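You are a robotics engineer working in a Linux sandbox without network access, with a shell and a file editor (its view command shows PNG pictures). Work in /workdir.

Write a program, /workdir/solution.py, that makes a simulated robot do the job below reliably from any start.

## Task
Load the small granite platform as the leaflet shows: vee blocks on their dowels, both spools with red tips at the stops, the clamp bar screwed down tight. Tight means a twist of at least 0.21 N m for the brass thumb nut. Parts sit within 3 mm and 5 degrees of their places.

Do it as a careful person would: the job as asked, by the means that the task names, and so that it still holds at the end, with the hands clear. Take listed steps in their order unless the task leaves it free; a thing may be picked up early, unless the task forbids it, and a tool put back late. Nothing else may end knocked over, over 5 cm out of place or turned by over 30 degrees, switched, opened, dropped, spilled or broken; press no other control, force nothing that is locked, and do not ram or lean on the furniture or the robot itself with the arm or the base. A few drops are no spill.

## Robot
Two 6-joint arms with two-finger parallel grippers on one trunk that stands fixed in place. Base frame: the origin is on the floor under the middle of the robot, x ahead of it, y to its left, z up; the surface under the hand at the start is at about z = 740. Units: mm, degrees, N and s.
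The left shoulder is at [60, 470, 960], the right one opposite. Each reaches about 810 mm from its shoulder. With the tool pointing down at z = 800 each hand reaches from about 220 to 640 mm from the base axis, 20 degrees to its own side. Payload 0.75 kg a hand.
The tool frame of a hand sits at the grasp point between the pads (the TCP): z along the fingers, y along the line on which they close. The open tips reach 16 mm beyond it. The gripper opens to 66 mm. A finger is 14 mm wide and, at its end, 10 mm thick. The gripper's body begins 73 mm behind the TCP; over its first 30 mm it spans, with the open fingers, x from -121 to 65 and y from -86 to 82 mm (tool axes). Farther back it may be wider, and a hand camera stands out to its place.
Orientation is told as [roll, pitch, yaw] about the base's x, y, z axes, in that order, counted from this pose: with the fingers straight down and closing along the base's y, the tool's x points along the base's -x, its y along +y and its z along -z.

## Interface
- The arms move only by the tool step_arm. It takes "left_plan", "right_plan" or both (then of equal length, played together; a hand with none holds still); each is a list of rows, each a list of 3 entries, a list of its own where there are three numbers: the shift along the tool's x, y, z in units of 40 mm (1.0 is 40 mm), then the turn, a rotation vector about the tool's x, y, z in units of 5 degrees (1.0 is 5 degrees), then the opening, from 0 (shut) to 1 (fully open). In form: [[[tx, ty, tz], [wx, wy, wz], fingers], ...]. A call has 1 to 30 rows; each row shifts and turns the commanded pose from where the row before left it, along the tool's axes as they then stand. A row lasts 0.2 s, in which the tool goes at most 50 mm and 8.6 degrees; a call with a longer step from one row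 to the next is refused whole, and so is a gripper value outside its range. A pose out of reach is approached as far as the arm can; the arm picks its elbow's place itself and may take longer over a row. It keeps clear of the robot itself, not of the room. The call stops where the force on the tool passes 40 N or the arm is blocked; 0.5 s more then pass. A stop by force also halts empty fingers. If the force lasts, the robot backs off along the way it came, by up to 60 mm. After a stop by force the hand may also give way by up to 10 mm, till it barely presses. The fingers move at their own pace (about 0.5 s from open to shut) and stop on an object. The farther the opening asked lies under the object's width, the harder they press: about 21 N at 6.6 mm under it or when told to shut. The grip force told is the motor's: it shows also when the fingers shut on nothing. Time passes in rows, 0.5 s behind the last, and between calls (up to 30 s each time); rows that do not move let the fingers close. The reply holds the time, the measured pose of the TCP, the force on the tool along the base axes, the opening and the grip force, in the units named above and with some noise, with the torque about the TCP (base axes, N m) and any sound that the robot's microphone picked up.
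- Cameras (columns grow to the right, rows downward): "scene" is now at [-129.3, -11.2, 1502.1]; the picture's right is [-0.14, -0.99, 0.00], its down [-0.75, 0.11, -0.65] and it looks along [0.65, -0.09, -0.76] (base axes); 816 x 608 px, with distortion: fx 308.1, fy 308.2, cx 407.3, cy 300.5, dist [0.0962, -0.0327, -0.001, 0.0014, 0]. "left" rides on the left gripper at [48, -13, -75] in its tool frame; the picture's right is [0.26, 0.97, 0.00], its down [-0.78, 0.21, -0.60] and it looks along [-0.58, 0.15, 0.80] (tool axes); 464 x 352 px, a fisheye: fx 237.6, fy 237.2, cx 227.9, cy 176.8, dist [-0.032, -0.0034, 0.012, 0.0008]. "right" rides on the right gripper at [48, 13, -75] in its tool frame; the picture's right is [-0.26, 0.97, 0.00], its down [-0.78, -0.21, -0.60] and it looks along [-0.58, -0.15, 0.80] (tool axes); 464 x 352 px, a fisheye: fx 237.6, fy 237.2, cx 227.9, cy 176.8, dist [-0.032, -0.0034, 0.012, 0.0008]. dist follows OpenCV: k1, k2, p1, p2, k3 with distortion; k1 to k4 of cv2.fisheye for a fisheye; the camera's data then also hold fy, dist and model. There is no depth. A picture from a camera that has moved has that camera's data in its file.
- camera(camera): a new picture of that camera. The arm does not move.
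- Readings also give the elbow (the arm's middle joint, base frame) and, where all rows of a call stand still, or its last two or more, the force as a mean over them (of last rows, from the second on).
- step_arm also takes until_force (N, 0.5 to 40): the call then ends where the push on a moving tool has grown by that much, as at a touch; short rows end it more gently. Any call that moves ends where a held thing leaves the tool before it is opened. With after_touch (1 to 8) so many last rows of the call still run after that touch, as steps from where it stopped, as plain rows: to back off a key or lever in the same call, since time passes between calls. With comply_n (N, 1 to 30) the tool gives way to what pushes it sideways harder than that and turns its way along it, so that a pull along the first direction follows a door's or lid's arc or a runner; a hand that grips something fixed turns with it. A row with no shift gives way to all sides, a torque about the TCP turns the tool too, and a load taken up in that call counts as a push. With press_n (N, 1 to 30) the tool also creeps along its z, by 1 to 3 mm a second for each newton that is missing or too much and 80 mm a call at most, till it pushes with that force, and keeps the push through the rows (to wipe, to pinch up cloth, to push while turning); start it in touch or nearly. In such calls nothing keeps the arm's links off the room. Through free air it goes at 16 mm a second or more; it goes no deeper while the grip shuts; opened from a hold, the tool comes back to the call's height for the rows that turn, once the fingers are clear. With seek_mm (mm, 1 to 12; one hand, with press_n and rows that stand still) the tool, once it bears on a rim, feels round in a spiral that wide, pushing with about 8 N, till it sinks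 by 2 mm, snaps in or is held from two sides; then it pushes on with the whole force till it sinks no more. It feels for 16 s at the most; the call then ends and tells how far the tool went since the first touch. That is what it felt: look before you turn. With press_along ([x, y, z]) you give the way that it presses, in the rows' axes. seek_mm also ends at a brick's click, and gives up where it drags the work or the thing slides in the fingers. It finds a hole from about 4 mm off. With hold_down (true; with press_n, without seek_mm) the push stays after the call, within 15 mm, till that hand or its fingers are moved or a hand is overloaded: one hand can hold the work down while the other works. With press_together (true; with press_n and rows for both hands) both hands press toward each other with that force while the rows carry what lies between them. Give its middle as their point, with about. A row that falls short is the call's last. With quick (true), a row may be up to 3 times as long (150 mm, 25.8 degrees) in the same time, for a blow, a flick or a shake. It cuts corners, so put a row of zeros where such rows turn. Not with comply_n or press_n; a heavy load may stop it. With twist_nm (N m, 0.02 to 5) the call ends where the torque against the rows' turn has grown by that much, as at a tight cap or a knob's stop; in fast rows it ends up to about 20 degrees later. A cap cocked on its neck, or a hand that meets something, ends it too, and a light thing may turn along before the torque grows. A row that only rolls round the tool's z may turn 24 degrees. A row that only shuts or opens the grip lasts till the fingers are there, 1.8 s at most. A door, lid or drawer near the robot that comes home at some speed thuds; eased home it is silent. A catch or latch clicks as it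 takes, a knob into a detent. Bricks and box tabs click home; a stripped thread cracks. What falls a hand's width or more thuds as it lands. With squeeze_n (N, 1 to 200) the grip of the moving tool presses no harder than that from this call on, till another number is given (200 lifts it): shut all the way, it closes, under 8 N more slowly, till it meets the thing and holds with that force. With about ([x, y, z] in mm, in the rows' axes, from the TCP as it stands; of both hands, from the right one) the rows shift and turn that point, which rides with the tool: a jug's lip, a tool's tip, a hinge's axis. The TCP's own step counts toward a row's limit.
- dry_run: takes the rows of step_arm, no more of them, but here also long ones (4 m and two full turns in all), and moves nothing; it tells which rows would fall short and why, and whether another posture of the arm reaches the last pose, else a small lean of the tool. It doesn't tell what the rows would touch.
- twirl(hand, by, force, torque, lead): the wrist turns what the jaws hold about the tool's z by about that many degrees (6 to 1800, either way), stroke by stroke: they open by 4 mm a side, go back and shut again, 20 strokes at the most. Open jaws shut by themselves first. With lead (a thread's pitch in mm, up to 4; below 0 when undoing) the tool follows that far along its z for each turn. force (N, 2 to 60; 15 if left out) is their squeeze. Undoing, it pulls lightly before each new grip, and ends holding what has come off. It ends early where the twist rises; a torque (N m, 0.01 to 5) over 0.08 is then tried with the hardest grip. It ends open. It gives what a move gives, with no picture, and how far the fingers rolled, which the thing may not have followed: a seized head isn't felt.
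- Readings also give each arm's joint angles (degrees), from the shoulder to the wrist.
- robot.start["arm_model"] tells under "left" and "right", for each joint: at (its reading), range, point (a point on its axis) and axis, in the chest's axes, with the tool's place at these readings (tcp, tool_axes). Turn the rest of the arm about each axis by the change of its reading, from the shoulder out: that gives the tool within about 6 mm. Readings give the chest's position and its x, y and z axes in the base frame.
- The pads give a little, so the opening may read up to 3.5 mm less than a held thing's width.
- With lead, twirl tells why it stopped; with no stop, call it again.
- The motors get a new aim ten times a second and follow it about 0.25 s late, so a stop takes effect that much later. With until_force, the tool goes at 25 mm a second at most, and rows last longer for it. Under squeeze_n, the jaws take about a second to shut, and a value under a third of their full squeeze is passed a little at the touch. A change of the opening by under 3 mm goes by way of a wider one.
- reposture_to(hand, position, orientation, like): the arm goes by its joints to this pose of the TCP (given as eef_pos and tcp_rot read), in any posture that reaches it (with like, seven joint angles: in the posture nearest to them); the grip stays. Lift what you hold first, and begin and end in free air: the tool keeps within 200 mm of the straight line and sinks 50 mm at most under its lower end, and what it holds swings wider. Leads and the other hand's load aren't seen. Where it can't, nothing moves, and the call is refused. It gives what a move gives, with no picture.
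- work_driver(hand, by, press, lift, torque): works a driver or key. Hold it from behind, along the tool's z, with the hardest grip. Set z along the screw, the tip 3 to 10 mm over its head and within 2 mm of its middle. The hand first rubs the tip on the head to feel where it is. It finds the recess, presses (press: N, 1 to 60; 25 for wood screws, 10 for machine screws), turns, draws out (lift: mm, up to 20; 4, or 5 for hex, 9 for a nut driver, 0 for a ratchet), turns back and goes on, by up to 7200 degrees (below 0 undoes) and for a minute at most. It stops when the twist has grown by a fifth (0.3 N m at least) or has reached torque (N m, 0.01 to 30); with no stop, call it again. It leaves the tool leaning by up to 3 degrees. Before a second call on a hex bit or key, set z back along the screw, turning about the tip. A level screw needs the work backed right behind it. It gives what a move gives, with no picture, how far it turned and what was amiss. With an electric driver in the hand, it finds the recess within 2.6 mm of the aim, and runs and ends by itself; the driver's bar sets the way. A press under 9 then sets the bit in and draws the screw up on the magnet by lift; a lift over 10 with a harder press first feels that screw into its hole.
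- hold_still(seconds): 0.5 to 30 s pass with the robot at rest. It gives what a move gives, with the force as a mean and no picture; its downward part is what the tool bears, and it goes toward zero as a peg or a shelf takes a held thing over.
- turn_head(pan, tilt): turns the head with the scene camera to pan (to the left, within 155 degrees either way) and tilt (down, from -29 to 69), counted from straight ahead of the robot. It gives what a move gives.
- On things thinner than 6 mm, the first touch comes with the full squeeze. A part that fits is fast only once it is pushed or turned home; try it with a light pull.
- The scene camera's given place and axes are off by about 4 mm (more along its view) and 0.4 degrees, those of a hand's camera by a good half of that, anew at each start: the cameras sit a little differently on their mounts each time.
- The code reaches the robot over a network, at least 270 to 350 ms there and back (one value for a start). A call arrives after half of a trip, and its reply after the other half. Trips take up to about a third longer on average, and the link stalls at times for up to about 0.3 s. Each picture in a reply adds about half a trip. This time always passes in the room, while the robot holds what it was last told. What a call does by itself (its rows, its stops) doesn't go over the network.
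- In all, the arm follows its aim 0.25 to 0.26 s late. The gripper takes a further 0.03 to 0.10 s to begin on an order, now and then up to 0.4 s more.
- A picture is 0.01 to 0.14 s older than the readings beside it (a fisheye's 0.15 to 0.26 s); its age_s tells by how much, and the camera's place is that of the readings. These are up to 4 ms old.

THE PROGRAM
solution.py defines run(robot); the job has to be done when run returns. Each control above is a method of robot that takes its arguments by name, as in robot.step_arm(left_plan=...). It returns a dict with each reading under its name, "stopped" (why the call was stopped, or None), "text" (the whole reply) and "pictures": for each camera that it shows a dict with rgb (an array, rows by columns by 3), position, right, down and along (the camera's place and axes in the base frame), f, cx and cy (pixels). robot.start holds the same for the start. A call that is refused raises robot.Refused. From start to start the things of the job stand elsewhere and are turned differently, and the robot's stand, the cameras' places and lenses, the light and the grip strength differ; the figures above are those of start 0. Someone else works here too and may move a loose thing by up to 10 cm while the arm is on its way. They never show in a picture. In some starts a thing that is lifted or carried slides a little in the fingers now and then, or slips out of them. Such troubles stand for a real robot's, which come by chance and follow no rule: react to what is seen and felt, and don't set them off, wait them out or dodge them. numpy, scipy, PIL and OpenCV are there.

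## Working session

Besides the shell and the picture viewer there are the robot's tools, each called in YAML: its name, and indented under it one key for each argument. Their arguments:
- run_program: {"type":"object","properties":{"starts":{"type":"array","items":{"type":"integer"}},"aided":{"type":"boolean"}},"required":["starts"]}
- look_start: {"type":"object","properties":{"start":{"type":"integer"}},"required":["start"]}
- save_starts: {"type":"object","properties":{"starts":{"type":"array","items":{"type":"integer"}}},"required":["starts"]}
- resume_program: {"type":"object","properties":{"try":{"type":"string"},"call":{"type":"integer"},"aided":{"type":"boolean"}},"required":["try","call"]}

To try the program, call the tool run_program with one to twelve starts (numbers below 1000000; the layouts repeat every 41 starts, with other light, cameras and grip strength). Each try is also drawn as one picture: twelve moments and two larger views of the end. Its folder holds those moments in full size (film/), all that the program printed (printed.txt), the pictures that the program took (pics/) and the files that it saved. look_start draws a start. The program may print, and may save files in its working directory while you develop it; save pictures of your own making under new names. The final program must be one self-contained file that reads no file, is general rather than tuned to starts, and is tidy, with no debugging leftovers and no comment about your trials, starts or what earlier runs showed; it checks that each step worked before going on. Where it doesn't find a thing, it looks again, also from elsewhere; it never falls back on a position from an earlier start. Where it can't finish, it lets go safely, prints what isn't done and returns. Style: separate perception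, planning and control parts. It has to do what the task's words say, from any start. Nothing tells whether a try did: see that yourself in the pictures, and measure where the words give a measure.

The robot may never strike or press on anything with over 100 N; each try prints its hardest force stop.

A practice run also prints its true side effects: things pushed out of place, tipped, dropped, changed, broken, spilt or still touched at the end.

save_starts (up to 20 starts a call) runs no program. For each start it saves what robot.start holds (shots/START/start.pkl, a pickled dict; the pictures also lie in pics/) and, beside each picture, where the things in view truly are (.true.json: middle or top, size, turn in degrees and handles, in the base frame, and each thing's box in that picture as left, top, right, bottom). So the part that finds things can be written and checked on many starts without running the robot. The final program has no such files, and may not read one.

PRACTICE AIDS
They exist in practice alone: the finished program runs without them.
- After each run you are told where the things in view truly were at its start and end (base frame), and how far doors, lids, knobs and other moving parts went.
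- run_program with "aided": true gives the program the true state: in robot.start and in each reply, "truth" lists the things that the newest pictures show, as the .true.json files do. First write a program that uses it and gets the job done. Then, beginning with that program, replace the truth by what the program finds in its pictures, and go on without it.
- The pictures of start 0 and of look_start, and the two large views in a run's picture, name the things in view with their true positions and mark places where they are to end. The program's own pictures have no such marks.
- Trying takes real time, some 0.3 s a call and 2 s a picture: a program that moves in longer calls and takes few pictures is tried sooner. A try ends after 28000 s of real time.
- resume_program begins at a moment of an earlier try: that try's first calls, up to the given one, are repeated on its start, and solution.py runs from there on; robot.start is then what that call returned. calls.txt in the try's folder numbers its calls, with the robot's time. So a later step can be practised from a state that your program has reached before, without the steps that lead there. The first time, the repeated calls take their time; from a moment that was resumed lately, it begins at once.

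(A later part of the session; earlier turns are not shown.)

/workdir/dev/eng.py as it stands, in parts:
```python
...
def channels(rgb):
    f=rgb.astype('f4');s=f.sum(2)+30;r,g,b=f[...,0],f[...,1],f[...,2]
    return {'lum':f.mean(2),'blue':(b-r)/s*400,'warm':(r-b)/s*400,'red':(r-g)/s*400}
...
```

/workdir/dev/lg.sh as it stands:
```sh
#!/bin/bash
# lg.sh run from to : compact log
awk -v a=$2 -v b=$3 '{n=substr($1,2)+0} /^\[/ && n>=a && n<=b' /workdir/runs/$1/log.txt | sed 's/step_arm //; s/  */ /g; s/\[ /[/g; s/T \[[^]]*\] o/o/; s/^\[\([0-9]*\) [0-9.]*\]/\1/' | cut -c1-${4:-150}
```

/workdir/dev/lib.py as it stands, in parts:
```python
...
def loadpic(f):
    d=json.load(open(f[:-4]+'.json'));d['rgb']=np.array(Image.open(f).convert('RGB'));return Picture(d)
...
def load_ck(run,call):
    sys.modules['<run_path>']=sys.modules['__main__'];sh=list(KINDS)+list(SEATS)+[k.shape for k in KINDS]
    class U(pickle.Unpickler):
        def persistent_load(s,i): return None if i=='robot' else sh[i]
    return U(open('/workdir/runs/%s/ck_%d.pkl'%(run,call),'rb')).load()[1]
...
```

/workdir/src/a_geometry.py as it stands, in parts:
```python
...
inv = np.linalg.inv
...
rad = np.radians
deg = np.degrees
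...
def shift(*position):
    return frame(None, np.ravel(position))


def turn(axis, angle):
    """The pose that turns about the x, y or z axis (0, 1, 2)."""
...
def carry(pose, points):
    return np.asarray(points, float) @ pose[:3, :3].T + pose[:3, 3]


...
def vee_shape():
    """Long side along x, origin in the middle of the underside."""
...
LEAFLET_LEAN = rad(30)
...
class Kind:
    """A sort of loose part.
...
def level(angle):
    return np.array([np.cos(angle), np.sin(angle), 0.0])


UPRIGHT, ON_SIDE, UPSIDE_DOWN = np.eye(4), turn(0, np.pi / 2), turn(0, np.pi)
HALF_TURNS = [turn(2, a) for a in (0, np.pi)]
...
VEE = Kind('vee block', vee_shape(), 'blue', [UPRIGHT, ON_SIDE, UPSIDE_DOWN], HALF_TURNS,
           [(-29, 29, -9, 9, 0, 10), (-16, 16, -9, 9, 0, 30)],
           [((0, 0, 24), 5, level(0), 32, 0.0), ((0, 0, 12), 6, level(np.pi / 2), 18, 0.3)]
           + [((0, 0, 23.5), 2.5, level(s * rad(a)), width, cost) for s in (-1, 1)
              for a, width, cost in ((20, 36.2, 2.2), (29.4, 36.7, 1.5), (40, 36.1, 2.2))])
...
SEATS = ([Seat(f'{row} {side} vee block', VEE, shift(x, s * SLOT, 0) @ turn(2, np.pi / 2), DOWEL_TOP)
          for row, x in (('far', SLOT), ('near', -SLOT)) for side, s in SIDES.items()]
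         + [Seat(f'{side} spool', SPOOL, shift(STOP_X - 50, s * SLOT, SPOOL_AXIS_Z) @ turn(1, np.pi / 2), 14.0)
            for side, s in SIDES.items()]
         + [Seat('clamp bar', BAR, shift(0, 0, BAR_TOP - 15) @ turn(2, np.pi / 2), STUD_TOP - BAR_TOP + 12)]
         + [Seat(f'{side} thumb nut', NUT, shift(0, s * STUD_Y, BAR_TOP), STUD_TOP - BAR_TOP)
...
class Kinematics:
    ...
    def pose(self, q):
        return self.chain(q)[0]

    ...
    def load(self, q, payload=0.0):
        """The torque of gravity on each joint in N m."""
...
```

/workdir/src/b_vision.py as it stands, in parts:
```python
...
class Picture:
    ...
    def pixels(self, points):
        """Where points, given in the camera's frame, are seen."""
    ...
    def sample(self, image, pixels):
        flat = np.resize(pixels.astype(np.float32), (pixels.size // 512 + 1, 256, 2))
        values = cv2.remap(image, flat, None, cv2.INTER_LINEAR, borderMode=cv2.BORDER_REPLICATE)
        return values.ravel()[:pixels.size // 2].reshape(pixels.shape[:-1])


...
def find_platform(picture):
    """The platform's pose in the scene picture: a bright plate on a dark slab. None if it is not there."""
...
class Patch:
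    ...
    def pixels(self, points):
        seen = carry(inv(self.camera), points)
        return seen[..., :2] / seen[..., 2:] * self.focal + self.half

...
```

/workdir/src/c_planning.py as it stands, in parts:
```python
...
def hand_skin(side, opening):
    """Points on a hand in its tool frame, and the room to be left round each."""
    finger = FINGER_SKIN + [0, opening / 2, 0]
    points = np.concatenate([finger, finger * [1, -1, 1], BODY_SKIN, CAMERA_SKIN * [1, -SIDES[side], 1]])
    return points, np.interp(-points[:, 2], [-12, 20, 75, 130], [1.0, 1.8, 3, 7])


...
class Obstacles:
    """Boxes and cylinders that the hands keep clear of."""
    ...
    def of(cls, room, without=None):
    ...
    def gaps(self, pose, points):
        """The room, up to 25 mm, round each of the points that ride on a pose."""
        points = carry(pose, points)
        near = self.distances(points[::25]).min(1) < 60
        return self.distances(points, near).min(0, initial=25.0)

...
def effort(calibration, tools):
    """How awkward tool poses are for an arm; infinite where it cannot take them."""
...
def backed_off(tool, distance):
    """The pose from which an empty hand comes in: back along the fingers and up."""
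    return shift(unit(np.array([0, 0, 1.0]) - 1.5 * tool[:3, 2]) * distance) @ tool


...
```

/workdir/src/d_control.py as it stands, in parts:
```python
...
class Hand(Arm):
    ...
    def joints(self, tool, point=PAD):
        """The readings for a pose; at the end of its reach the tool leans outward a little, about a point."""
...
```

```bash
cd /workdir; dev/lg.sh 018_start18 74 102 190; echo ...; dev/lg.sh 018_start18 150 235 190 | grep -v stock; cd runs/018_start18/pics; ls | head; for f in $(ls *.true.json | sort -n); do python3 -c "
import json,sys;d=json.load(open('$f'));print('$f',[(t['centre'],t['yaw'],t['tilt']) for t in d['things'] if 'nut' in t['name'] and t['centre'][2]>800])"; done
```

```text
75 . right 1 [492.9 -81.2 890.5] F [-4.6 -4.7 -0.5] o 39.5 0.0 
75 [43.7 59.6 25.1 -3.3 95.3 -73.3] [43. 58.7 27. -3.2 94.1 68.5]
76 . right 30 [493.6 -71.1 896.6] F [-9.9 -8.9 -1.5] o 39.5 0.0 
77 . right 2 [492.7 -71.4 892. ] F [1.2 1.1 1.1] o 39.5 0.0 
78 0 nut 0.59 [-0. 0.8 6.8] miss [0.6 0.1 -2.7] [{'name': 'brass thumb nut', 'centre': [469.0, -185.0, 748.0], 'size': [30.0, 30.0, 17.0], 'yaw': -55.0, 'tilt': 0, 'foot_top_z': [740.0, 757.
78 stock [-1. -0.2 3.8] [-0.1 0.2 0. ] [0.1 0.5 -0.2 -0.2 -0.1 0.2]
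79 . right 1 [493.8 -70.9 902.3] F [2.1 1.9 1.4] o 39.5 0.0 
79 stock [-0.1 -1.8 -8. ] [0.5 -0.3 -0.1] [-0.1 0.6 -2.7 0.2 1.5 -0.2]
80 . right 2 [492.1 -72.9 893.1] F [12.9 12.4 -0.1] o 39.5 0.1 
81 . right 3 [493.2 -73.3 896.2] F [2.5 0.3 -2.8] o 29.0 31.5 
82 . right 7 [495.6 -73.7 894.7] F [7.3 6.5 10.7] o 29.0 32.2 
83 . right 6 [496.2 -75.2 894.9] F [-10.3 -8. -15. ] o 29.0 32.1 
84 . right 6 [496. -77.1 894.9] F [-7. -5.8 -16.3] o 29.0 32.3 
84 T [0.04, 0.02, 0.08, 0.03] [29.0, 29.0, 29.0, 29.0] [-7. -5.8 -16.3] [-1.2 0.3 0.2] None
85 . right 1 [497.4 -78.4 894.8] F [9.9 10. 0.4] o 38.8 0.1 
86 . right 20 [492.6 -73.9 892.9] F [9.3 9.2 -0.1] o 38.8 0.1 
87 1 nut 0.62 [-0. 0.9 6. ] miss [-1.8 -1.1 -0.8] [(None, None), (None, None)]
87 stock [1.5 1. 1.5] [0.1 0.1 0.4] [-0.1 -1.3 2.8 -0.1 -1.6 0.4]
88 . right 1 [492.1 -72.6 890.3] F [0.1 0.6 2.1] o 38.8 0.0 
88 stock [0.2 0.5 2.6] [0.1 0.1 -0.2] [0. -0.5 1.6 -0.1 -1.1 -0.1]
89 . right 1 [491.3 -72.5 889. ] F [0.3 0.1 1.6] o 38.8 0.0 
89 stock [-0.2 1.2 3.8] [-0.3 0. -0.1] [0. -0.1 1. 0.1 -0.6 -0. ]
90 . right 1 [491.8 -72.5 891.6] F [-11. -11.2 -1.4] o 38.8 0.1 
90 stock [0.3 0.7 1.3] [-0.2 -0.1 0. ] [-0.1 -0.1 0.5 0.1 -0.2 0. ]
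91 . right 1 [492.3 -71.7 893.1] F [-7.2 -7. -0.1] o 38.8 0.0 
92 . right 3 [492.4 -70.7 893.4] F [-10.5 -10. 0.4] o 28.4 32.5 
93 . right 7 [496.8 -71.3 893.3] F [8.7 9.4 8.5] o 28.4 32.2 
94 . right 6 [498.9 -74.6 893.2] F [14.5 13.9 -2.2] o 28.0 32.5 
95 . right 6 [498.8 -77.9 893.2] F [10.7 9.8 -0.4] o 28.0 32.7 
95 T [-0.02, 0.02, 0.02, 0.04] [28.4, 28.4, 28.0, 28.0] [10.7 9.8 -0.4] [1.4 -0.5 -0.4] None
96 . right 1 [498.8 -78. 895.3] F [12.8 11.2 0.1] o 39.0 0.1 
97 . right 20 [493.4 -72.2 894.7] F [12.1 11.6 0. ] o 39.0 0.0 
98 2 nut 0.61 [-0.1 1. 5.3] miss [-0.4 0.1 1.2] [(None, None), (None, None)]
99 . right 3 [492.5 -72.1 895.2] F [-11.5 -12.1 -10.3] o 28.6 32.2 
100 . right 8 [496.2 -72.6 894.6] F [6.4 6.7 6.9] o 28.5 32.4 
101 . right 6 [497.6 -74.5 895.4] F [10.1 9.1 1.8] o 28.4 31.3 
102 . right 6 [497.5 -77.2 895. ] F [9.9 9.8 0.7] o 28.3 31.0 
102 T [0.03, -0.01, 0.03, 0.02] [28.6, 28.5, 28.4, 28.3] [9.9 9.8 0.7] [0.2 -0.7 1.6] None
...
150 . right 19 [494.2 -71.3 889.6] F [-5.3 -6.7 -0.8] o 39.5 0.2 
151 9 nut 0.6 [-0. 1.2 1.8] miss [0.2 1.4 0. ] [(None, None), (None, None)]
152 . right 3 [492.2 -70.5 889.1] F [3.9 5. 9. ] o 28.4 32.3 
153 . right 8 [497. -70.8 888.8] F [-2. -1.7 0.8] o 28.4 32.4 
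154 . right 6 [499.8 -74.2 888.7] F [3.2 2.8 8.8] o 28.3 32.5 
155 . right 6 [498.9 -78.3 889. ] F [-8. -8.7 -18.6] o 28.3 32.4 
155 T [-0.01, 0.02, 0.04, 0.03] [28.4, 28.4, 28.3, 28.3] [-8. -8.7 -18.6] [1.9 -0.3 -0.6] None
156 . right 1 [499.3 -78.5 891.8] F [-1.7 -1.4 -3.3] o 39.1 0.1 
157 . right 19 [494. -72.6 887.3] F [3.2 2.1 1.3] o 39.1 0.0 
158 10 nut 0.59 [-0.1 1.3 1.5] miss [-0.9 0.8 -1.2] [(None, None), (None, None)]
159 . right 3 [493.4 -73.4 883.9] F [-10.5 -10.5 0.6] o 29.0 32.1 
160 . right 8 [495.5 -73.3 883.8] F [-11. -8.9 0.4] o 29.0 31.8 
161 . right 6 [497. -75. 883.7] F [3.2 4.1 8.2] o 29.2 32.1 
162 . right 6 [496.5 -76.9 883.6] F [13.9 13.3 -2.3] o 29.2 32.6 
162 T [0.06, 0.05, 0.04, 0.07] [29.0, 29.0, 29.2, 29.2] [13.9 13.3 -2.3] [-0.8 -0.2 -4.8] None
163 . right 1 [497.7 -77.2 889. ] F [14. 12.6 0.2] o 38.7 0.0 
164 . right 19 [494.8 -71.6 895.1] F [8.7 6.7 0.5] o 38.7 0.0 
165 11 nut 0.49 [-0. 1.3 0.5] miss [-0.3 2.1 6.7] [(None, None), (None, None)]
166 . right 1 [492.8 -73.6 882.1] F [4.9 4.3 0.4] o 38.7 0.0 
167 . right 1 [493.4 -72.1 887.6] F [-9. -9.5 -1.4] o 38.7 0.1 
168 . right 3 [492.5 -71.7 881.8] F [-9.9 -10. 0.7] o 29.3 32.4 
169 . right 7 [496.3 -72.1 881.6] F [3.6 2.2 0.3] o 29.3 32.3 
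170 . right 6 [498.3 -74.5 881.9] F [-3.1 -3.7 0. ] o 29.3 32.4 
171 . right 6 [497.8 -77.7 881.9] F [13.3 11.6 -2. ] o 29.3 32.5 
171 T [0.06, 0.03, 0.09, 0.04] [29.3, 29.3, 29.3, 29.3] [13.3 11.6 -2. ] [0.7 -0.2 -6.4] None
172 . right 1 [497.5 -77.9 884.6] F [1.8 0.6 -4.1] o 39.3 0.1 
173 . right 19 [492.5 -72.6 889. ] F [11. 10.7 -0.2] o 39.3 0.0 
174 12 nut 0.56 [-0. 1.3 0.4] miss [-0.6 -1. 0.6] [(None, None), (None, None)]
175 . right 3 [492.4 -71.8 888.1] F [-8. -9.4 -11.4] o 28.3 31.2 
176 . right 7 [496.4 -72. 887.7] F [-4.6 -5.3 1.7] o 28.3 32.8 
177 . right 6 [498.4 -74.6 887.7] F [6.7 6.1 9.1] o 28.3 32.5 
178 . right 6 [497.6 -77.7 887.6] F [2.5 2.7 -0.9] o 28.3 32.5 
178 T [0.03, 0.06, 0.06, 0.03] [28.3, 28.3, 28.3, 28.3] [2.5 2.7 -0.9] [0.3 -0.4 -0.8] None
179 . right 1 [497.3 -77.9 887.9] F [4.9 4.2 -1.4] o 39.5 0.1 
180 . right 19 [493.6 -70.4 887.8] F [1. 0.1 0.7] o 39.5 0.0 
181 13 nut 0.56 [0.1 1.4 -0.3] miss [1.2 1.1 0.4] [(None, None), (None, None)]
182 . right 1 [493.2 -71.4 886.3] F [4.3 4.8 -1.5] o 39.5 0.0 
183 . right 3 [494.4 -70.2 899.7] F [7.8 8.5 5.6] o 0.0 26.1 
184 . right 7 [498.2 -72.4 899.5] F [-8.8 -9.6 9. ] o 0.0 25.4 
185 . right 6 [500.3 -73.7 899.3] F [-1.3 -3.8 0.2] o 0.0 25.6 
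186 . right 6 [499.9 -77.1 902.6] F [-7. -5.4 -1.4] o 0.0 25.9 
186 T [0.01, 0.06, 0.03, 0.01] [0.0, 0.0, 0.0, 0.0] [-7. -5.4 -1.4] [2.5 -2.4 15. ] None
187 . right 1 [499.7 -76.9 902.4] F [5.8 6.5 1.7] o 38.8 0.0 
188 . right 19 [493.7 -70.4 897.4] F [-5.5 -5.1 -2.3] o 38.8 0.1 
189 14 nut 0.59 [0.1 1.2 -0.4] miss [1. 1.5 9.6] [(None, None), (None, None)]
190 . right 2 [492.7 -70.9 888.9] F [-5. -4.4 -1.2] o 38.8 0.0 
191 . right 3 [492.2 -71. 891. ] F [4.3 5.2 0.7] o 28.5 32.8 
192 . right 7 [496.8 -71.3 890.5] F [5.9 6.5 15.5] o 28.5 32.6 
193 . right 6 [499.3 -74.1 890.3] F [-6.5 -7.5 7.3] o 28.5 32.6 
194 . right 6 [499. -78.1 889.9] F [2.2 2.3 0.8] o 28.4 32.6 
194 T [-0.01, 0.03, 0.0, 0.09] [28.5, 28.5, 28.5, 28.4] [2.2 2.3 0.8] [1.7 -0.4 2.2] None
195 . right 1 [498.6 -78.5 888. ] F [9. 8.6 0.6] o 39.6 0.0 
196 . right 20 [493.6 -72.7 880.3] F [7.1 6.5 -1.9] o 39.6 0.1 
197 15 nut 0.56 [-0. 1.1 -0.5] miss [-0.8 0.2 -7.3] [(None, None), (None, None)]
198 . right 1 [492.9 -71.9 884.5] F [10.8 10.1 0.2] o 39.6 0.1 
199 . right 1 [492.1 -72. 894.1] F [-4.6 -3.6 -2.4] o 39.6 0.0 
200 . right 1 [494.1 -70.9 885.1] F [2.5 1.8 2.3] o 39.6 0.0 
201 . right 1 [492.3 -71.7 888.4] F [-1.5 -3.2 -3.7] o 39.6 0.1 
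202 . right 3 [492.3 -71.1 893. ] F [-7.5 -9.5 -4. ] o 29.0 32.5 
203 . right 8 [496.6 -71.4 892.6] F [-8. -7.9 6. ] o 29.0 32.6 
204 . right 6 [497.6 -74.6 892.1] F [8.5 6.3 1.3] o 28.9 31.7 
205 . right 6 [503.8 -81.4 892.8] F [9.8 4.5 -1.1] o 27.1 26.5 
205 T [0.03, 0.04, 0.15, -0.09] [29.0, 29.0, 28.9, 27.1] [9.8 4.5 -1.1] [8.1 -0.3 4.9] None
206 . right 1 [498.4 -77.9 887.5] F [10.1 9.1 -0.2] o 39.3 0.1 
207 . right 19 [492.6 -70.1 887.4] F [8.9 7.3 -0.9] o 39.3 0.1 
208 16 nut 0.47 [0.1 1.1 -0.9] miss [1.9 0.5 -0.1] [(None, None), (None, None)]
209 . right 1 [492.3 -71.1 887.9] F [-2.7 -2.1 -2.1] o 39.3 0.1 
210 . right 3 [492.5 -71. 894.6] F [-10.1 -7.6 -1.7] o 28.7 32.7 
211 . right 7 [499.6 -65.7 891.7] F [15.9 15.4 5.7] o 26.5 31.6 
212 . right 6 [513.9 -69.5 893.1] F [11.3 8.6 -2.6] o 0.0 25.7 stopped in row 6 (right hand): the force on the tool passed its limit at 49 N (the readings are from after the stop); the comma
213 . right 9 [515.2 -79. 900.4] F [-11. -9. -1.6] o 0.0 25.8 stopped in row 5 (right hand): the force on the tool passed its limit at 40 N (the readings are from after the stop); the comman
213 T [-0.02, 0.13, -0.07, -0.05] [28.7, 26.5, 0.0, 0.0] [-11. -9. -1.6] [18.1 8. 10.4] None
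214 . right 1 [515.8 -79.8 896.9] F [5. 5.5 2.4] o 38.9 0.0 
215 . right 23 [494.5 -70.9 899.5] F [12.7 12.6 0.7] o 38.9 0.1 
216 17 nut 0.58 [0. 1.2 -1.4] miss [0.4 2.3 12. ] [(None, None), (None, None)]
217 . right 2 [492.7 -71.5 890.6] F [0.2 -0.4 1.8] o 38.9 0.1 
218 . right 1 [493.3 -71.6 887.7] F [-11.1 -9.5 -1.5] o 38.9 0.1 
219 . right 3 [493.2 -72.2 887.8] F [-6.8 -6.4 3.2] o 29.0 32.3 
220 . right 7 [498.4 -66.6 887.7] F [1.2 0.4 1. ] o 27.8 29.4 
221 . right 6 [510.5 -63.5 891.5] F [15.4 14.7 2.6] o 6.3 4.7 stopped in row 5 (right hand): the force on the tool passed its limit at 41 N (the readings are from after the stop); the comman
222 . right 9 [496.8 -80.5 902.2] F [14. 12.3 0.3] o 0.1 25.1 
222 T [0.02, 0.5, 0.03, 0.01] [29.0, 27.8, 6.3, 0.1] [14. 12.3 0.3] [1. 2.6 14.9] None
223 . right 1 [497.1 -80.7 902.7] F [0.5 -1.1 -3.9] o 39.1 0.1 
224 . right 19 [491.8 -72.9 908. ] F [9. 9. 0.6] o 39.1 0.1 
225 18 nut 0.67 [0. 1.1 -1.5] miss [-0.4 -1.2 20.7] [(None, None), (None, None)]
226 . right 3 [492.5 -72.5 884.7] F [-0.3 1.5 3.3] o 39.1 0.0 
227 . right 1 [492.5 -72.5 886.8] F [-0.1 -1.3 -3.8] o 39.1 0.1 
228 . right 3 [492.4 -71.9 889.2] F [-9.9 -10.2 -10.6] o 28.6 32.2 
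229 . right 7 [495.8 -73.1 887. ] F [-1.5 -3.6 3.5] o 28.7 31.5 
230 . right 6 [499.9 -73.9 888. ] F [-4. -6.4 -0.6] o 28.6 33.6 
231 . right 6 [511. -89.7 889.9] F [5.2 4.9 1. ] o 0.0 25.3 stopped in row 6 (right hand): the held thing left the tool; the commanded pose is now the measured one 
231 T [0.04, 0.18, 0.45, -0.03] [28.6, 28.7, 28.6, 0.0] [5.2 4.9 1. ] [18.4 2.9 1.9] None
232 . right 1 [512.2 -88.3 895.4] F [4.8 4.6 2. ] o 38.9 0.0 
233 . right 20 [494.7 -69.5 905.1] F [10.9 11.2 0.4] o 38.9 0.2 
234 19 nut 0.59 [0. 1.1 -1.4] miss [1.8 3.4 17.3] [(None, None), (None, None)]
235 . right 3 [493.1 -71.8 887.8] F [-2. -1.6 1.2] o 38.9 0.2 
095_right.json
095_right.png
100_right.json
100_right.png
111_right.json
111_right.png
123_right.json
123_right.png
132_right.json
132_right.pngls: cannot access '*.true.json': No such file or directory
```

```bash
cd /workdir; cat > dev/t17.py <<'E'
exec(open('/workdir/dev/lib.py').read())
job=load_ck('016_start8',19)
for h in job.hands: h.calibration.errors[:]=0;h.calibration.local=np.eye(4)
room=job.room;room.loose=[];room.pallet=None
K=Kind('v',vee_shape(),'blue',[UPRIGHT],HALF_TURNS,VEE.bulk,
 [((0,0,25),2,level(0),32,0),((0,0,23),4,level(rad(29.4)),36.7,0),((0,0,23),4,level(rad(-29.4)),36.7,0)])
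for px,py,s in ((595,10,1),(595,53,0),(595,-40,0)):
    room.platform=shift(px,py,808);room.leaflet=shift(px+170,py,740)@turn(1,LEAFLET_LEAN);ob=Obstacles.of(room);seat=SEATS[s]
    for h in job.hands:
      for tw in (0,1):
        for g in range(216):
            t=room.platform@seat.pose@K.twins[tw]@K.grips[g];q,left=h.calibration.joints(t)
            if t[2,2]<-0.25 and left>2:
                pts,m=hand_skin(h.side,K.widths[g]+7);r=[ob.gaps(backed_off(t,d),pts)/m for d in (0,12,26,45)];k=np.argmin([x.min() for x in r])
                print(px,py,h.side,g//72,g%72*5,'left %.0f'%left,deg(q).round(),'eff %.1f'%effort(h.calibration,t),'room %.1f'%r[k].min(),k,pts[r[k].argmin()].round())
for n in (0,2,7,9,18,1):
    p=loadpic(f'/workdir/shots/{n}/pics/000_scene.png');pl=find_platform(p);L=p.channels['light']
    ys=np.arange(-700,-300,1.0);pts=np.c_[np.full(len(ys),pl[0,3]-150),ys,np.full(len(ys),740.)]
    v=p.sample(L,p.pixels(carry(inv(p.pose),pts)));d=np.abs(v[6:]-v[:-6]);print(n,pl[:2,3],ys[np.argsort(-d)[:12]+3]-pl[1,3].round())
E
python3 dev/t17.py
```

```text
595 10 left 2 285 left 40 [ -45.   65.   53.  129.   20. -135.] eff inf room -2.0 0 [ 55.  -2. -70.]
595 10 left 2 290 left 36 [ -45.   64.   51.  108.   15. -114.] eff 2.8 room -0.9 1 [ 22.  86. -73.]
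595 10 left 2 295 left 30 [-45.  64.  48.  75.  14. -81.] eff inf room -0.1 0 [ 22.  86. -83.]
595 10 left 2 300 left 23 [-45.  65.  43.  46.  18. -52.] eff 2.8 room 0.6 1 [ 22.  86. -83.]
595 10 left 2 305 left 13 [-44.  67.  35.  29.  26. -35.] eff inf room 0.3 1 [ 22.  86. -83.]
595 10 left 2 310 left 2 [-44.  73.  21.  18.  38. -24.] eff inf room 2.1 0 [ 22.  86. -83.]
595 10 left 2 50 left 6 [-44.  70.  28.  20.  35. 154.] eff inf room -0.1 0 [-121.  -24.  -82.]
595 10 left 2 55 left 17 [-44.  66.  38.  31.  24. 143.] eff inf room -3.1 0 [-121.  -24.  -82.]
595 10 left 2 60 left 26 [-45.  65.  45.  50.  17. 124.] eff 2.5 room -4.3 0 [-121.  -24.  -82.]
595 10 left 2 65 left 33 [-45.  64.  49.  80.  14.  93.] eff inf room -7.2 0 [-107.  -24.  -82.]
595 10 left 2 70 left 38 [-45.  65.  52. 111.  16.  62.] eff 2.7 room -7.9 0 [-97. -24. -82.]
595 10 left 2 75 left 41 [-45.  66.  53. 131.  20.  43.] eff inf room -7.4 1 [-97. -24. -82.]
595 10 right 0 285 left 27 [ 50.  69.  45. -91.  48. 109.] eff inf room -1.8 0 [ 59.   2. -75.]
595 10 right 0 290 left 25 [ 50.  67.  44. -83.  46. 101.] eff inf room 0.7 0 [ 62.  10. -79.]
595 10 right 0 295 left 21 [ 49.  67.  42. -73.  46.  92.] eff inf room 0.8 0 [-22. -44. -41.]
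595 10 right 0 300 left 16 [ 49.  67.  38. -63.  47.  83.] eff inf room 1.1 0 [ -5. -44. -39.]
595 10 right 0 305 left 10 [ 48.  69.  32. -53.  50.  73.] eff inf room 0.8 0 [ -5. -44. -39.]
595 10 right 1 285 left 78 [  41.   57.   70. -153.   25.  158.] eff inf room -3.4 2 [ 16. -25. -24.]
595 10 right 1 290 left 74 [  41.   56.   69. -143.   18.  148.] eff 2.5 room -2.6 1 [ 16. -26. -34.]
595 10 right 1 295 left 68 [  41.   55.   66. -121.   12.  127.] eff inf room -2.5 0 [ 24. -27. -43.]
595 10 right 1 300 left 61 [ 40.  55.  63. -77.  10.  82.] eff inf room -2.5 0 [ 24. -27. -43.]
595 10 right 1 305 left 51 [ 40.  56.  59. -39.  14.  44.] eff inf room -2.3 0 [ 24. -27. -43.]
595 10 right 1 310 left 40 [ 40.  57.  53. -22.  22.  28.] eff 1.2 room -1.9 0 [ 27. -27. -46.]
595 10 right 1 315 left 27 [ 40.  60.  46. -14.  31.  20.] eff 1.3 room -0.7 1 [ 24. -27. -43.]
595 10 right 1 320 left 13 [ 39.  64.  35. -10.  42.  15.] eff 3.6 room -0.4 1 [ 22. -28. -50.]
595 10 right 0 50 left 5 [  47.   71.   26.  -44.   54. -115.] eff inf room 1.0 0 [  3.  44. -39.]
595 10 right 0 55 left 12 [  48.   68.   34.  -54.   49. -105.] eff inf room 0.8 0 [ 11.  44. -39.]
595 10 right 0 60 left 18 [ 49.  67.  39. -64.  46. -96.] eff inf room 0.8 0 [ 24.  44. -43.]
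595 10 right 0 65 left 23 [ 49.  67.  43. -74.  46. -86.] eff inf room -0.4 0 [-83. -24. -82.]
595 10 right 0 70 left 26 [ 50.  68.  45. -83.  46. -77.] eff inf room -2.5 0 [-83. -24. -82.]
595 10 right 0 75 left 27 [ 50.  69.  46. -92.  48. -70.] eff inf room -4.2 0 [-79.  -6. -82.]
595 10 right 1 35 left 3 [  39.   69.   23.   -7.   54. -168.] eff inf room -0.1 2 [-19.  26. -34.]
595 10 right 1 40 left 18 [  40.   62.   39.  -10.   40. -164.] eff 2.6 room -1.2 2 [-19.  26. -34.]
595 10 right 1 45 left 32 [  40.   58.   49.  -15.   29. -159.] eff 1.1 room -1.2 2 [-15.  26. -34.]
595 10 right 1 50 left 44 [  40.   57.   55.  -24.   20. -150.] eff 1.3 room -1.7 0 [-21.  27. -39.]
595 10 right 1 55 left 55 [  40.   56.   60.  -43.   13. -131.] eff inf room -3.1 0 [-121.   24.  -82.]
595 10 right 1 60 left 64 [ 40.  55.  64. -85.  10. -90.] eff inf room -5.1 0 [-112.   24.  -82.]
595 10 right 1 65 left 71 [  41.   56.   67. -126.   13.  -49.] eff inf room -6.8 0 [-112.   24.  -82.]
595 10 right 1 70 left 76 [  41.   57.   69. -145.   19.  -30.] eff 2.4 room -6.8 0 [-102.   15.  -82.]
595 10 right 1 75 left 78 [  41.   58.   70. -153.   25.  -21.] eff inf room -7.2 1 [-93.  24. -82.]
595 53 left 0 285 left 73 [ -46.   58.   68.  105.   46. -126.] eff inf room -1.8 0 [ 59.  -2. -75.]
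595 53 left 0 290 left 71 [ -45.   56.   67.   97.   42. -119.] eff 2.1 room 0.7 0 [ 62. -10. -79.]
595 53 left 0 295 left 67 [ -45.   55.   66.   87.   40. -109.] eff 1.8 room 0.8 0 [-22.  44. -41.]
595 53 left 0 300 left 62 [-44.  55.  63.  76.  38. -99.] eff 1.5 room 1.1 0 [ -5.  44. -39.]
595 53 left 0 305 left 55 [-43.  55.  60.  64.  39. -87.] eff 1.3 room 0.8 0 [ -5.  44. -39.]
595 53 left 0 310 left 46 [-43.  55.  56.  53.  41. -76.] eff 1.1 room 0.9 0 [  3.  44. -39.]
595 53 left 0 315 left 36 [-42.  56.  51.  42.  44. -65.] eff 0.9 room 0.8 0 [  2.  44. -41.]
595 53 left 0 320 left 25 [-41.  59.  44.  33.  50. -57.] eff 1.2 room 0.9 0 [ 11.  44. -39.]
595 53 left 0 325 left 13 [-40.  62.  35.  26.  57. -49.] eff 3.3 room 1.0 0 [ 11.  44. -39.]
595 53 left 2 285 left 116 [ -35.   51.   83.  169.   30. -172.] eff inf room -3.4 2 [ 16.  25. -24.]
595 53 left 2 290 left 113 [ -35.   50.   82.  166.   23. -169.] eff inf room -2.6 1 [ 16.  26. -34.]
595 53 left 2 295 left 107 [ -35.   49.   80.  160.   15. -163.] eff 2.5 room -2.5 0 [ 24.  27. -43.]
595 53 left 2 300 left 99 [ -35.   48.   78.  140.    8. -143.] eff inf room -2.5 0 [ 24.  27. -43.]
595 53 left 2 305 left 89 [-35.  48.  74.  59.   5. -62.] eff inf room -2.3 0 [ 24.  27. -43.]
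595 53 left 2 310 left 78 [-35.  49.  70.  20.  12. -23.] eff inf room -1.9 0 [ 27.  27. -46.]
595 53 left 2 315 left 65 [-35.  50.  65.  10.  21. -13.] eff 1.1 room -0.7 1 [ 24.  27. -43.]
595 53 left 2 320 left 51 [-34.  52.  58.   6.  30. -10.] eff 0.6 room -0.4 1 [ 22.  28. -50.]
595 53 left 2 325 left 35 [-34.  55.  50.   4.  40.  -7.] eff 0.5 room -0.6 1 [ 27.  27. -46.]
595 53 left 2 330 left 19 [-34.  59.  40.   3.  51.  -6.] eff 1.8 room 0.5 0 [ 27.  28. -55.]
595 53 left 0 30 left 5 [-39.  66.  25.  20.  66. 136.] eff inf room 1.0 0 [ -6. -44. -41.]
595 53 left 0 35 left 17 [-40.  61.  39.  27.  56. 129.] eff 2.2 room 0.9 0 [ -6. -44. -41.]
595 53 left 0 40 left 29 [-41.  58.  47.  34.  49. 122.] eff 0.9 room 0.9 0 [  2. -44. -41.]
595 53 left 0 45 left 40 [-42.  56.  53.  44.  43. 113.] eff 0.9 room 0.9 0 [  3. -44. -39.]
595 53 left 0 50 left 49 [-43.  55.  58.  54.  40. 102.] eff 1.1 room 1.0 0 [  3. -44. -39.]
595 53 left 0 55 left 57 [-44.  55.  62.  66.  38.  91.] eff 1.3 room 0.8 0 [ 11. -44. -39.]
595 53 left 0 60 left 64 [-44.  55.  64.  78.  38.  80.] eff 1.5 room 0.8 0 [ 24. -44. -43.]
595 53 left 0 65 left 69 [-45.  56.  66.  88.  40.  69.] eff 1.8 room -0.4 0 [-83. -24. -82.]
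595 53 left 0 70 left 72 [-46.  57.  68.  98.  43.  60.] eff 2.1 room -2.5 0 [-83. -24. -82.]
595 53 left 0 75 left 74 [-46.  59.  68. 106.  46.  53.] eff inf room -4.2 0 [-79.  -6. -82.]
595 53 left 2 25 left 8 [-34.  64.  30.   2.  62. 175.] eff inf room 0.4 0 [-26. -28. -53.]
595 53 left 2 30 left 25 [-34.  57.  44.   3.  49. 174.] eff inf room -0.4 0 [-26. -28. -53.]
595 53 left 2 35 left 41 [-34.  53.  54.   5.  38. 172.] eff inf room -0.1 2 [-19. -26. -34.]
595 53 left 2 40 left 56 [-35.  51.  61.   7.  28. 170.] eff inf room -1.2 2 [-19. -26. -34.]
595 53 left 2 45 left 70 [-35.  49.  67.  11.  19. 166.] eff inf room -1.2 2 [-15. -26. -34.]
595 53 left 2 50 left 82 [-35.  48.  72.  22.  11. 155.] eff inf room -1.7 0 [-21. -27. -39.]
595 53 left 2 55 left 93 [-35.  48.  76.  73.   5. 104.] eff inf room -3.1 0 [-121.  -24.  -82.]
595 53 left 2 60 left 102 [-35.  48.  79. 145.   9.  32.] eff inf room -4.3 0 [-121.  -24.  -82.]
595 53 left 2 65 left 109 [-35.  49.  81. 161.  16.  16.] eff 2.4 room -7.2 0 [-107.  -24.  -82.]
595 53 left 2 70 left 114 [-35.  50.  83. 166.  24.  10.] eff inf room -7.9 0 [-97. -24. -82.]
595 53 left 2 75 left 117 [-35.  52.  84. 169.  31.   8.] eff inf room -7.4 1 [-97. -24. -82.]
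595 -40 left 0 285 left 3 [-52.  79.  24.  81.  50. -94.] eff inf room -1.8 0 [ 59.  -2. -75.]
595 -40 left 2 285 left 58 [ -43.   61.   62.  142.   22. -147.] eff inf room -3.4 2 [ 16.  25. -24.]
595 -40 left 2 290 left 54 [ -43.   60.   60.  126.   16. -132.] eff 2.7 room -2.6 1 [ 16.  26. -34.]
595 -40 left 2 295 left 48 [ -43.   60.   57.   97.   12. -103.] eff inf room -2.5 0 [ 24.  27. -43.]
595 -40 left 2 300 left 41 [-43.  60.  54.  58.  14. -64.] eff inf room -2.5 0 [ 24.  27. -43.]
595 -40 left 2 305 left 31 [-42.  61.  48.  33.  20. -39.] eff 1.6 room -2.3 0 [ 24.  27. -43.]
595 -40 left 2 310 left 20 [-42.  63.  41.  21.  28. -27.] eff 2.5 room -1.9 0 [ 27.  27. -46.]
595 -40 left 2 315 left 7 [-42.  68.  29.  14.  40. -20.] eff inf room -0.7 1 [ 24.  27. -43.]
595 -40 left 0 70 left 2 [-52.  79.  22.  73.  51.  92.] eff inf room -2.5 0 [-83. -24. -82.]
595 -40 left 0 75 left 4 [-52.  80.  24.  82.  50.  85.] eff inf room -4.2 0 [-79.  -6. -82.]
595 -40 left 2 45 left 12 [-42.  66.  34.  15.  37. 159.] eff 4.1 room -1.2 2 [-15. -26. -34.]
595 -40 left 2 50 left 24 [-42.  62.  44.  23.  26. 151.] eff 1.9 room -1.7 0 [-21. -27. -39.]
595 -40 left 2 55 left 35 [-43.  60.  50.  36.  18. 137.] eff 1.7 room -3.1 0 [-121.  -24.  -82.]
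595 -40 left 2 60 left 44 [-43.  60.  55.  63.  13. 110.] eff inf room -4.3 0 [-121.  -24.  -82.]
595 -40 left 2 65 left 51 [-43.  60.  59. 102.  13.  72.] eff inf room -7.2 0 [-107.  -24.  -82.]
595 -40 left 2 70 left 56 [-43.  60.  61. 129.  17.  45.] eff 2.6 room -7.9 0 [-97. -24. -82.]
595 -40 left 2 75 left 58 [-43.  62.  62. 143.  23.  31.] eff inf room -7.4 1 [-97. -24. -82.]
595 -40 right 0 285 left 7 [ 52.  77.  28. -83.  50.  97.] eff inf room -1.8 0 [ 59.   2. -75.]
595 -40 right 0 290 left 5 [ 51.  76.  26. -74.  50.  89.] eff inf room 0.7 0 [ 62.  10. -79.]
595 -40 right 1 285 left 60 [  43.   61.   63. -143.   22.  149.] eff inf room -2.0 0 [ 55.   2. -70.]
595 -40 right 1 290 left 57 [  43.   60.   61. -129.   16.  135.] eff 2.7 room -0.9 1 [ 22. -86. -73.]
595 -40 right 1 295 left 51 [  43.   59.   59. -100.   12.  106.] eff inf room 0.3 1 [  4. -86. -85.]
595 -40 right 1 300 left 43 [ 42.  59.  55. -60.  13.  66.] eff inf room 0.5 1 [ 18. -86. -85.]
595 -40 right 1 305 left 34 [ 42.  60.  50. -34.  19.  40.] eff 1.7 room 1.3 1 [ 18. -86. -85.]
595 -40 right 1 310 left 23 [ 42.  62.  43. -21.  27.  27.] eff 2.1 room 2.1 0 [  22.  -86. -103.]
595 -40 right 1 315 left 10 [ 42.  66.  32. -14.  38.  20.] eff inf room 3.6 0 [-121.  -24. -135.]
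595 -40 right 0 65 left 3 [ 51.  77.  22. -65.  51. -99.] eff inf room -0.4 0 [-83. -24. -82.]
595 -40 right 0 70 left 6 [ 52.  76.  27. -75.  50. -89.] eff inf room -2.5 0 [-83. -24. -82.]
595 -40 right 0 75 left 7 [ 52.  77.  29. -84.  50. -82.] eff inf room -4.2 0 [-79.  -6. -82.]
595 -40 right 1 45 left 15 [  42.   64.   37.  -15.   36. -159.] eff 3.4 room 2.0 0 [-22.  86. -83.]
595 -40 right 1 50 left 27 [  42.   61.   46.  -23.   26. -151.] eff 1.6 room -0.1 0 [-121.   24.  -82.]
595 -40 right 1 55 left 38 [  42.   60.   52.  -37.   18. -137.] eff 1.8 room -3.1 0 [-121.   24.  -82.]
595 -40 right 1 60 left 46 [  42.   59.   56.  -66.   12. -108.] eff inf room -5.1 0 [-112.   24.  -82.]
595 -40 right 1 65 left 53 [  43.   59.   60. -105.   12.  -69.] eff inf room -6.8 0 [-112.   24.  -82.]
595 -40 right 1 70 left 58 [  43.   60.   62. -131.   17.  -43.] eff 2.6 room -6.8 0 [-102.   15.  -82.]
595 -40 right 1 75 left 61 [  43.   61.   63. -145.   23.  -30.] eff inf room -7.2 1 [-93.  24. -82.]
0 [494.78 -36.83] [-466. -465. -464. -467. -463. -468. -462. -469. -521. -522. -461. -523.]
2 [538.58  13.92] [-431. -430. -437. -429. -423. -436. -438. -422. -424. -439. -421. -432.]
7 [534.65 106.13] [-604. -605. -603. -606. -607. -602. -608. -601. -780. -799. -781. -779.]
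9 [596.14  51.79] [-448. -449. -447. -450. -446. -445. -451. -452. -444. -418. -419. -420.]
18 [491.12   8.22] [-393. -394. -392. -395. -367. -366. -391. -358. -368. -396. -359. -365.]
1 [594.01 -37.74] [-657. -658. -656. -659. -655. -654. -653. -401. -400. -402. -399. -652.]
```

```bash
cd /workdir; python3 -c "
import pickle;d=pickle.load(open('/workdir/shots/0/start.pkl','rb'));m=d['arm_model']['right']
print(m.keys() if hasattr(m,'keys') else type(m))
for j in m['joints']: print(j['at'],j['range'])"; sed -n 340,358p src/a_geometry.py
```

```text
dict_keys(['at', 'range', 'point', 'axis', 'slides', 'tcp', 'tool_axes'])
    def load(self, q, payload=0.0):
        """The torque of gravity on each joint in N m."""
        tool, points, axes = self.chain(q)
        elbow, wrist = points[2], points[3]
        masses = [(0.8, (points[1] + 2 * elbow) / 3, 2), (0.32, (2 * elbow + wrist) / 3, 3),
                  (0.41, 0.15 * elbow + 0.85 * wrist, 4), (0.12, wrist + 45 * tool[:3, 2], 5),
                  (0.75, carry(tool, [-25, 0, -100]), 6), (payload, tool[:3, 3], 6)]
        torque = np.zeros(6)
        for mass, place, count in masses:
            arm = place - points[:count]
            torque[:count] += 9.81e-3 * mass * (arm[:, 0] * axes[:count, 1] - arm[:, 1] * axes[:count, 0])
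        return torque

    def solve(self, poses):
        """Joint angles for one or many tool poses, and the reach that is left over in mm."""
        poses = np.asarray(poses)
        wrist = poses[..., :3, 3] - self.HAND * poses[..., :3, 2] - self.shoulder
        upper, crank = np.hypot(self.UPPER, self.CRANK), np.arctan2(self.CRANK, self.UPPER)
        span = norm(wrist, axis=-1)
Traceback (most recent call last):
  File "<string>", line 4, in <module>
    for j in m['joints']: print(j['at'],j['range'])
             ~^^^^^^^^^^
KeyError: 'joints'
```

```bash
cd /workdir; python3 -c "
import pickle;d=pickle.load(open('/workdir/shots/0/start.pkl','rb'));m=d['arm_model']['right']
print(m['at'],m['range'])"; grep -h "right_joint\|left_joint" runs/*/printed.txt 2>/dev/null | awk -F'[][,]' '{print $3}' | sort -n | tail -3
```

```text
[51.11, 12.69, 0.0, 81.86, -0.01, 86.09, 51.05] [[-175.0, 175.0], [-104.0, 70.0], [0.0, 0.0], [2.0, 178.0], [-175.0, 175.0], [-105.0, 126.0], [-175.0, 175.0]]
 53.9
 54.0
 54.9
```

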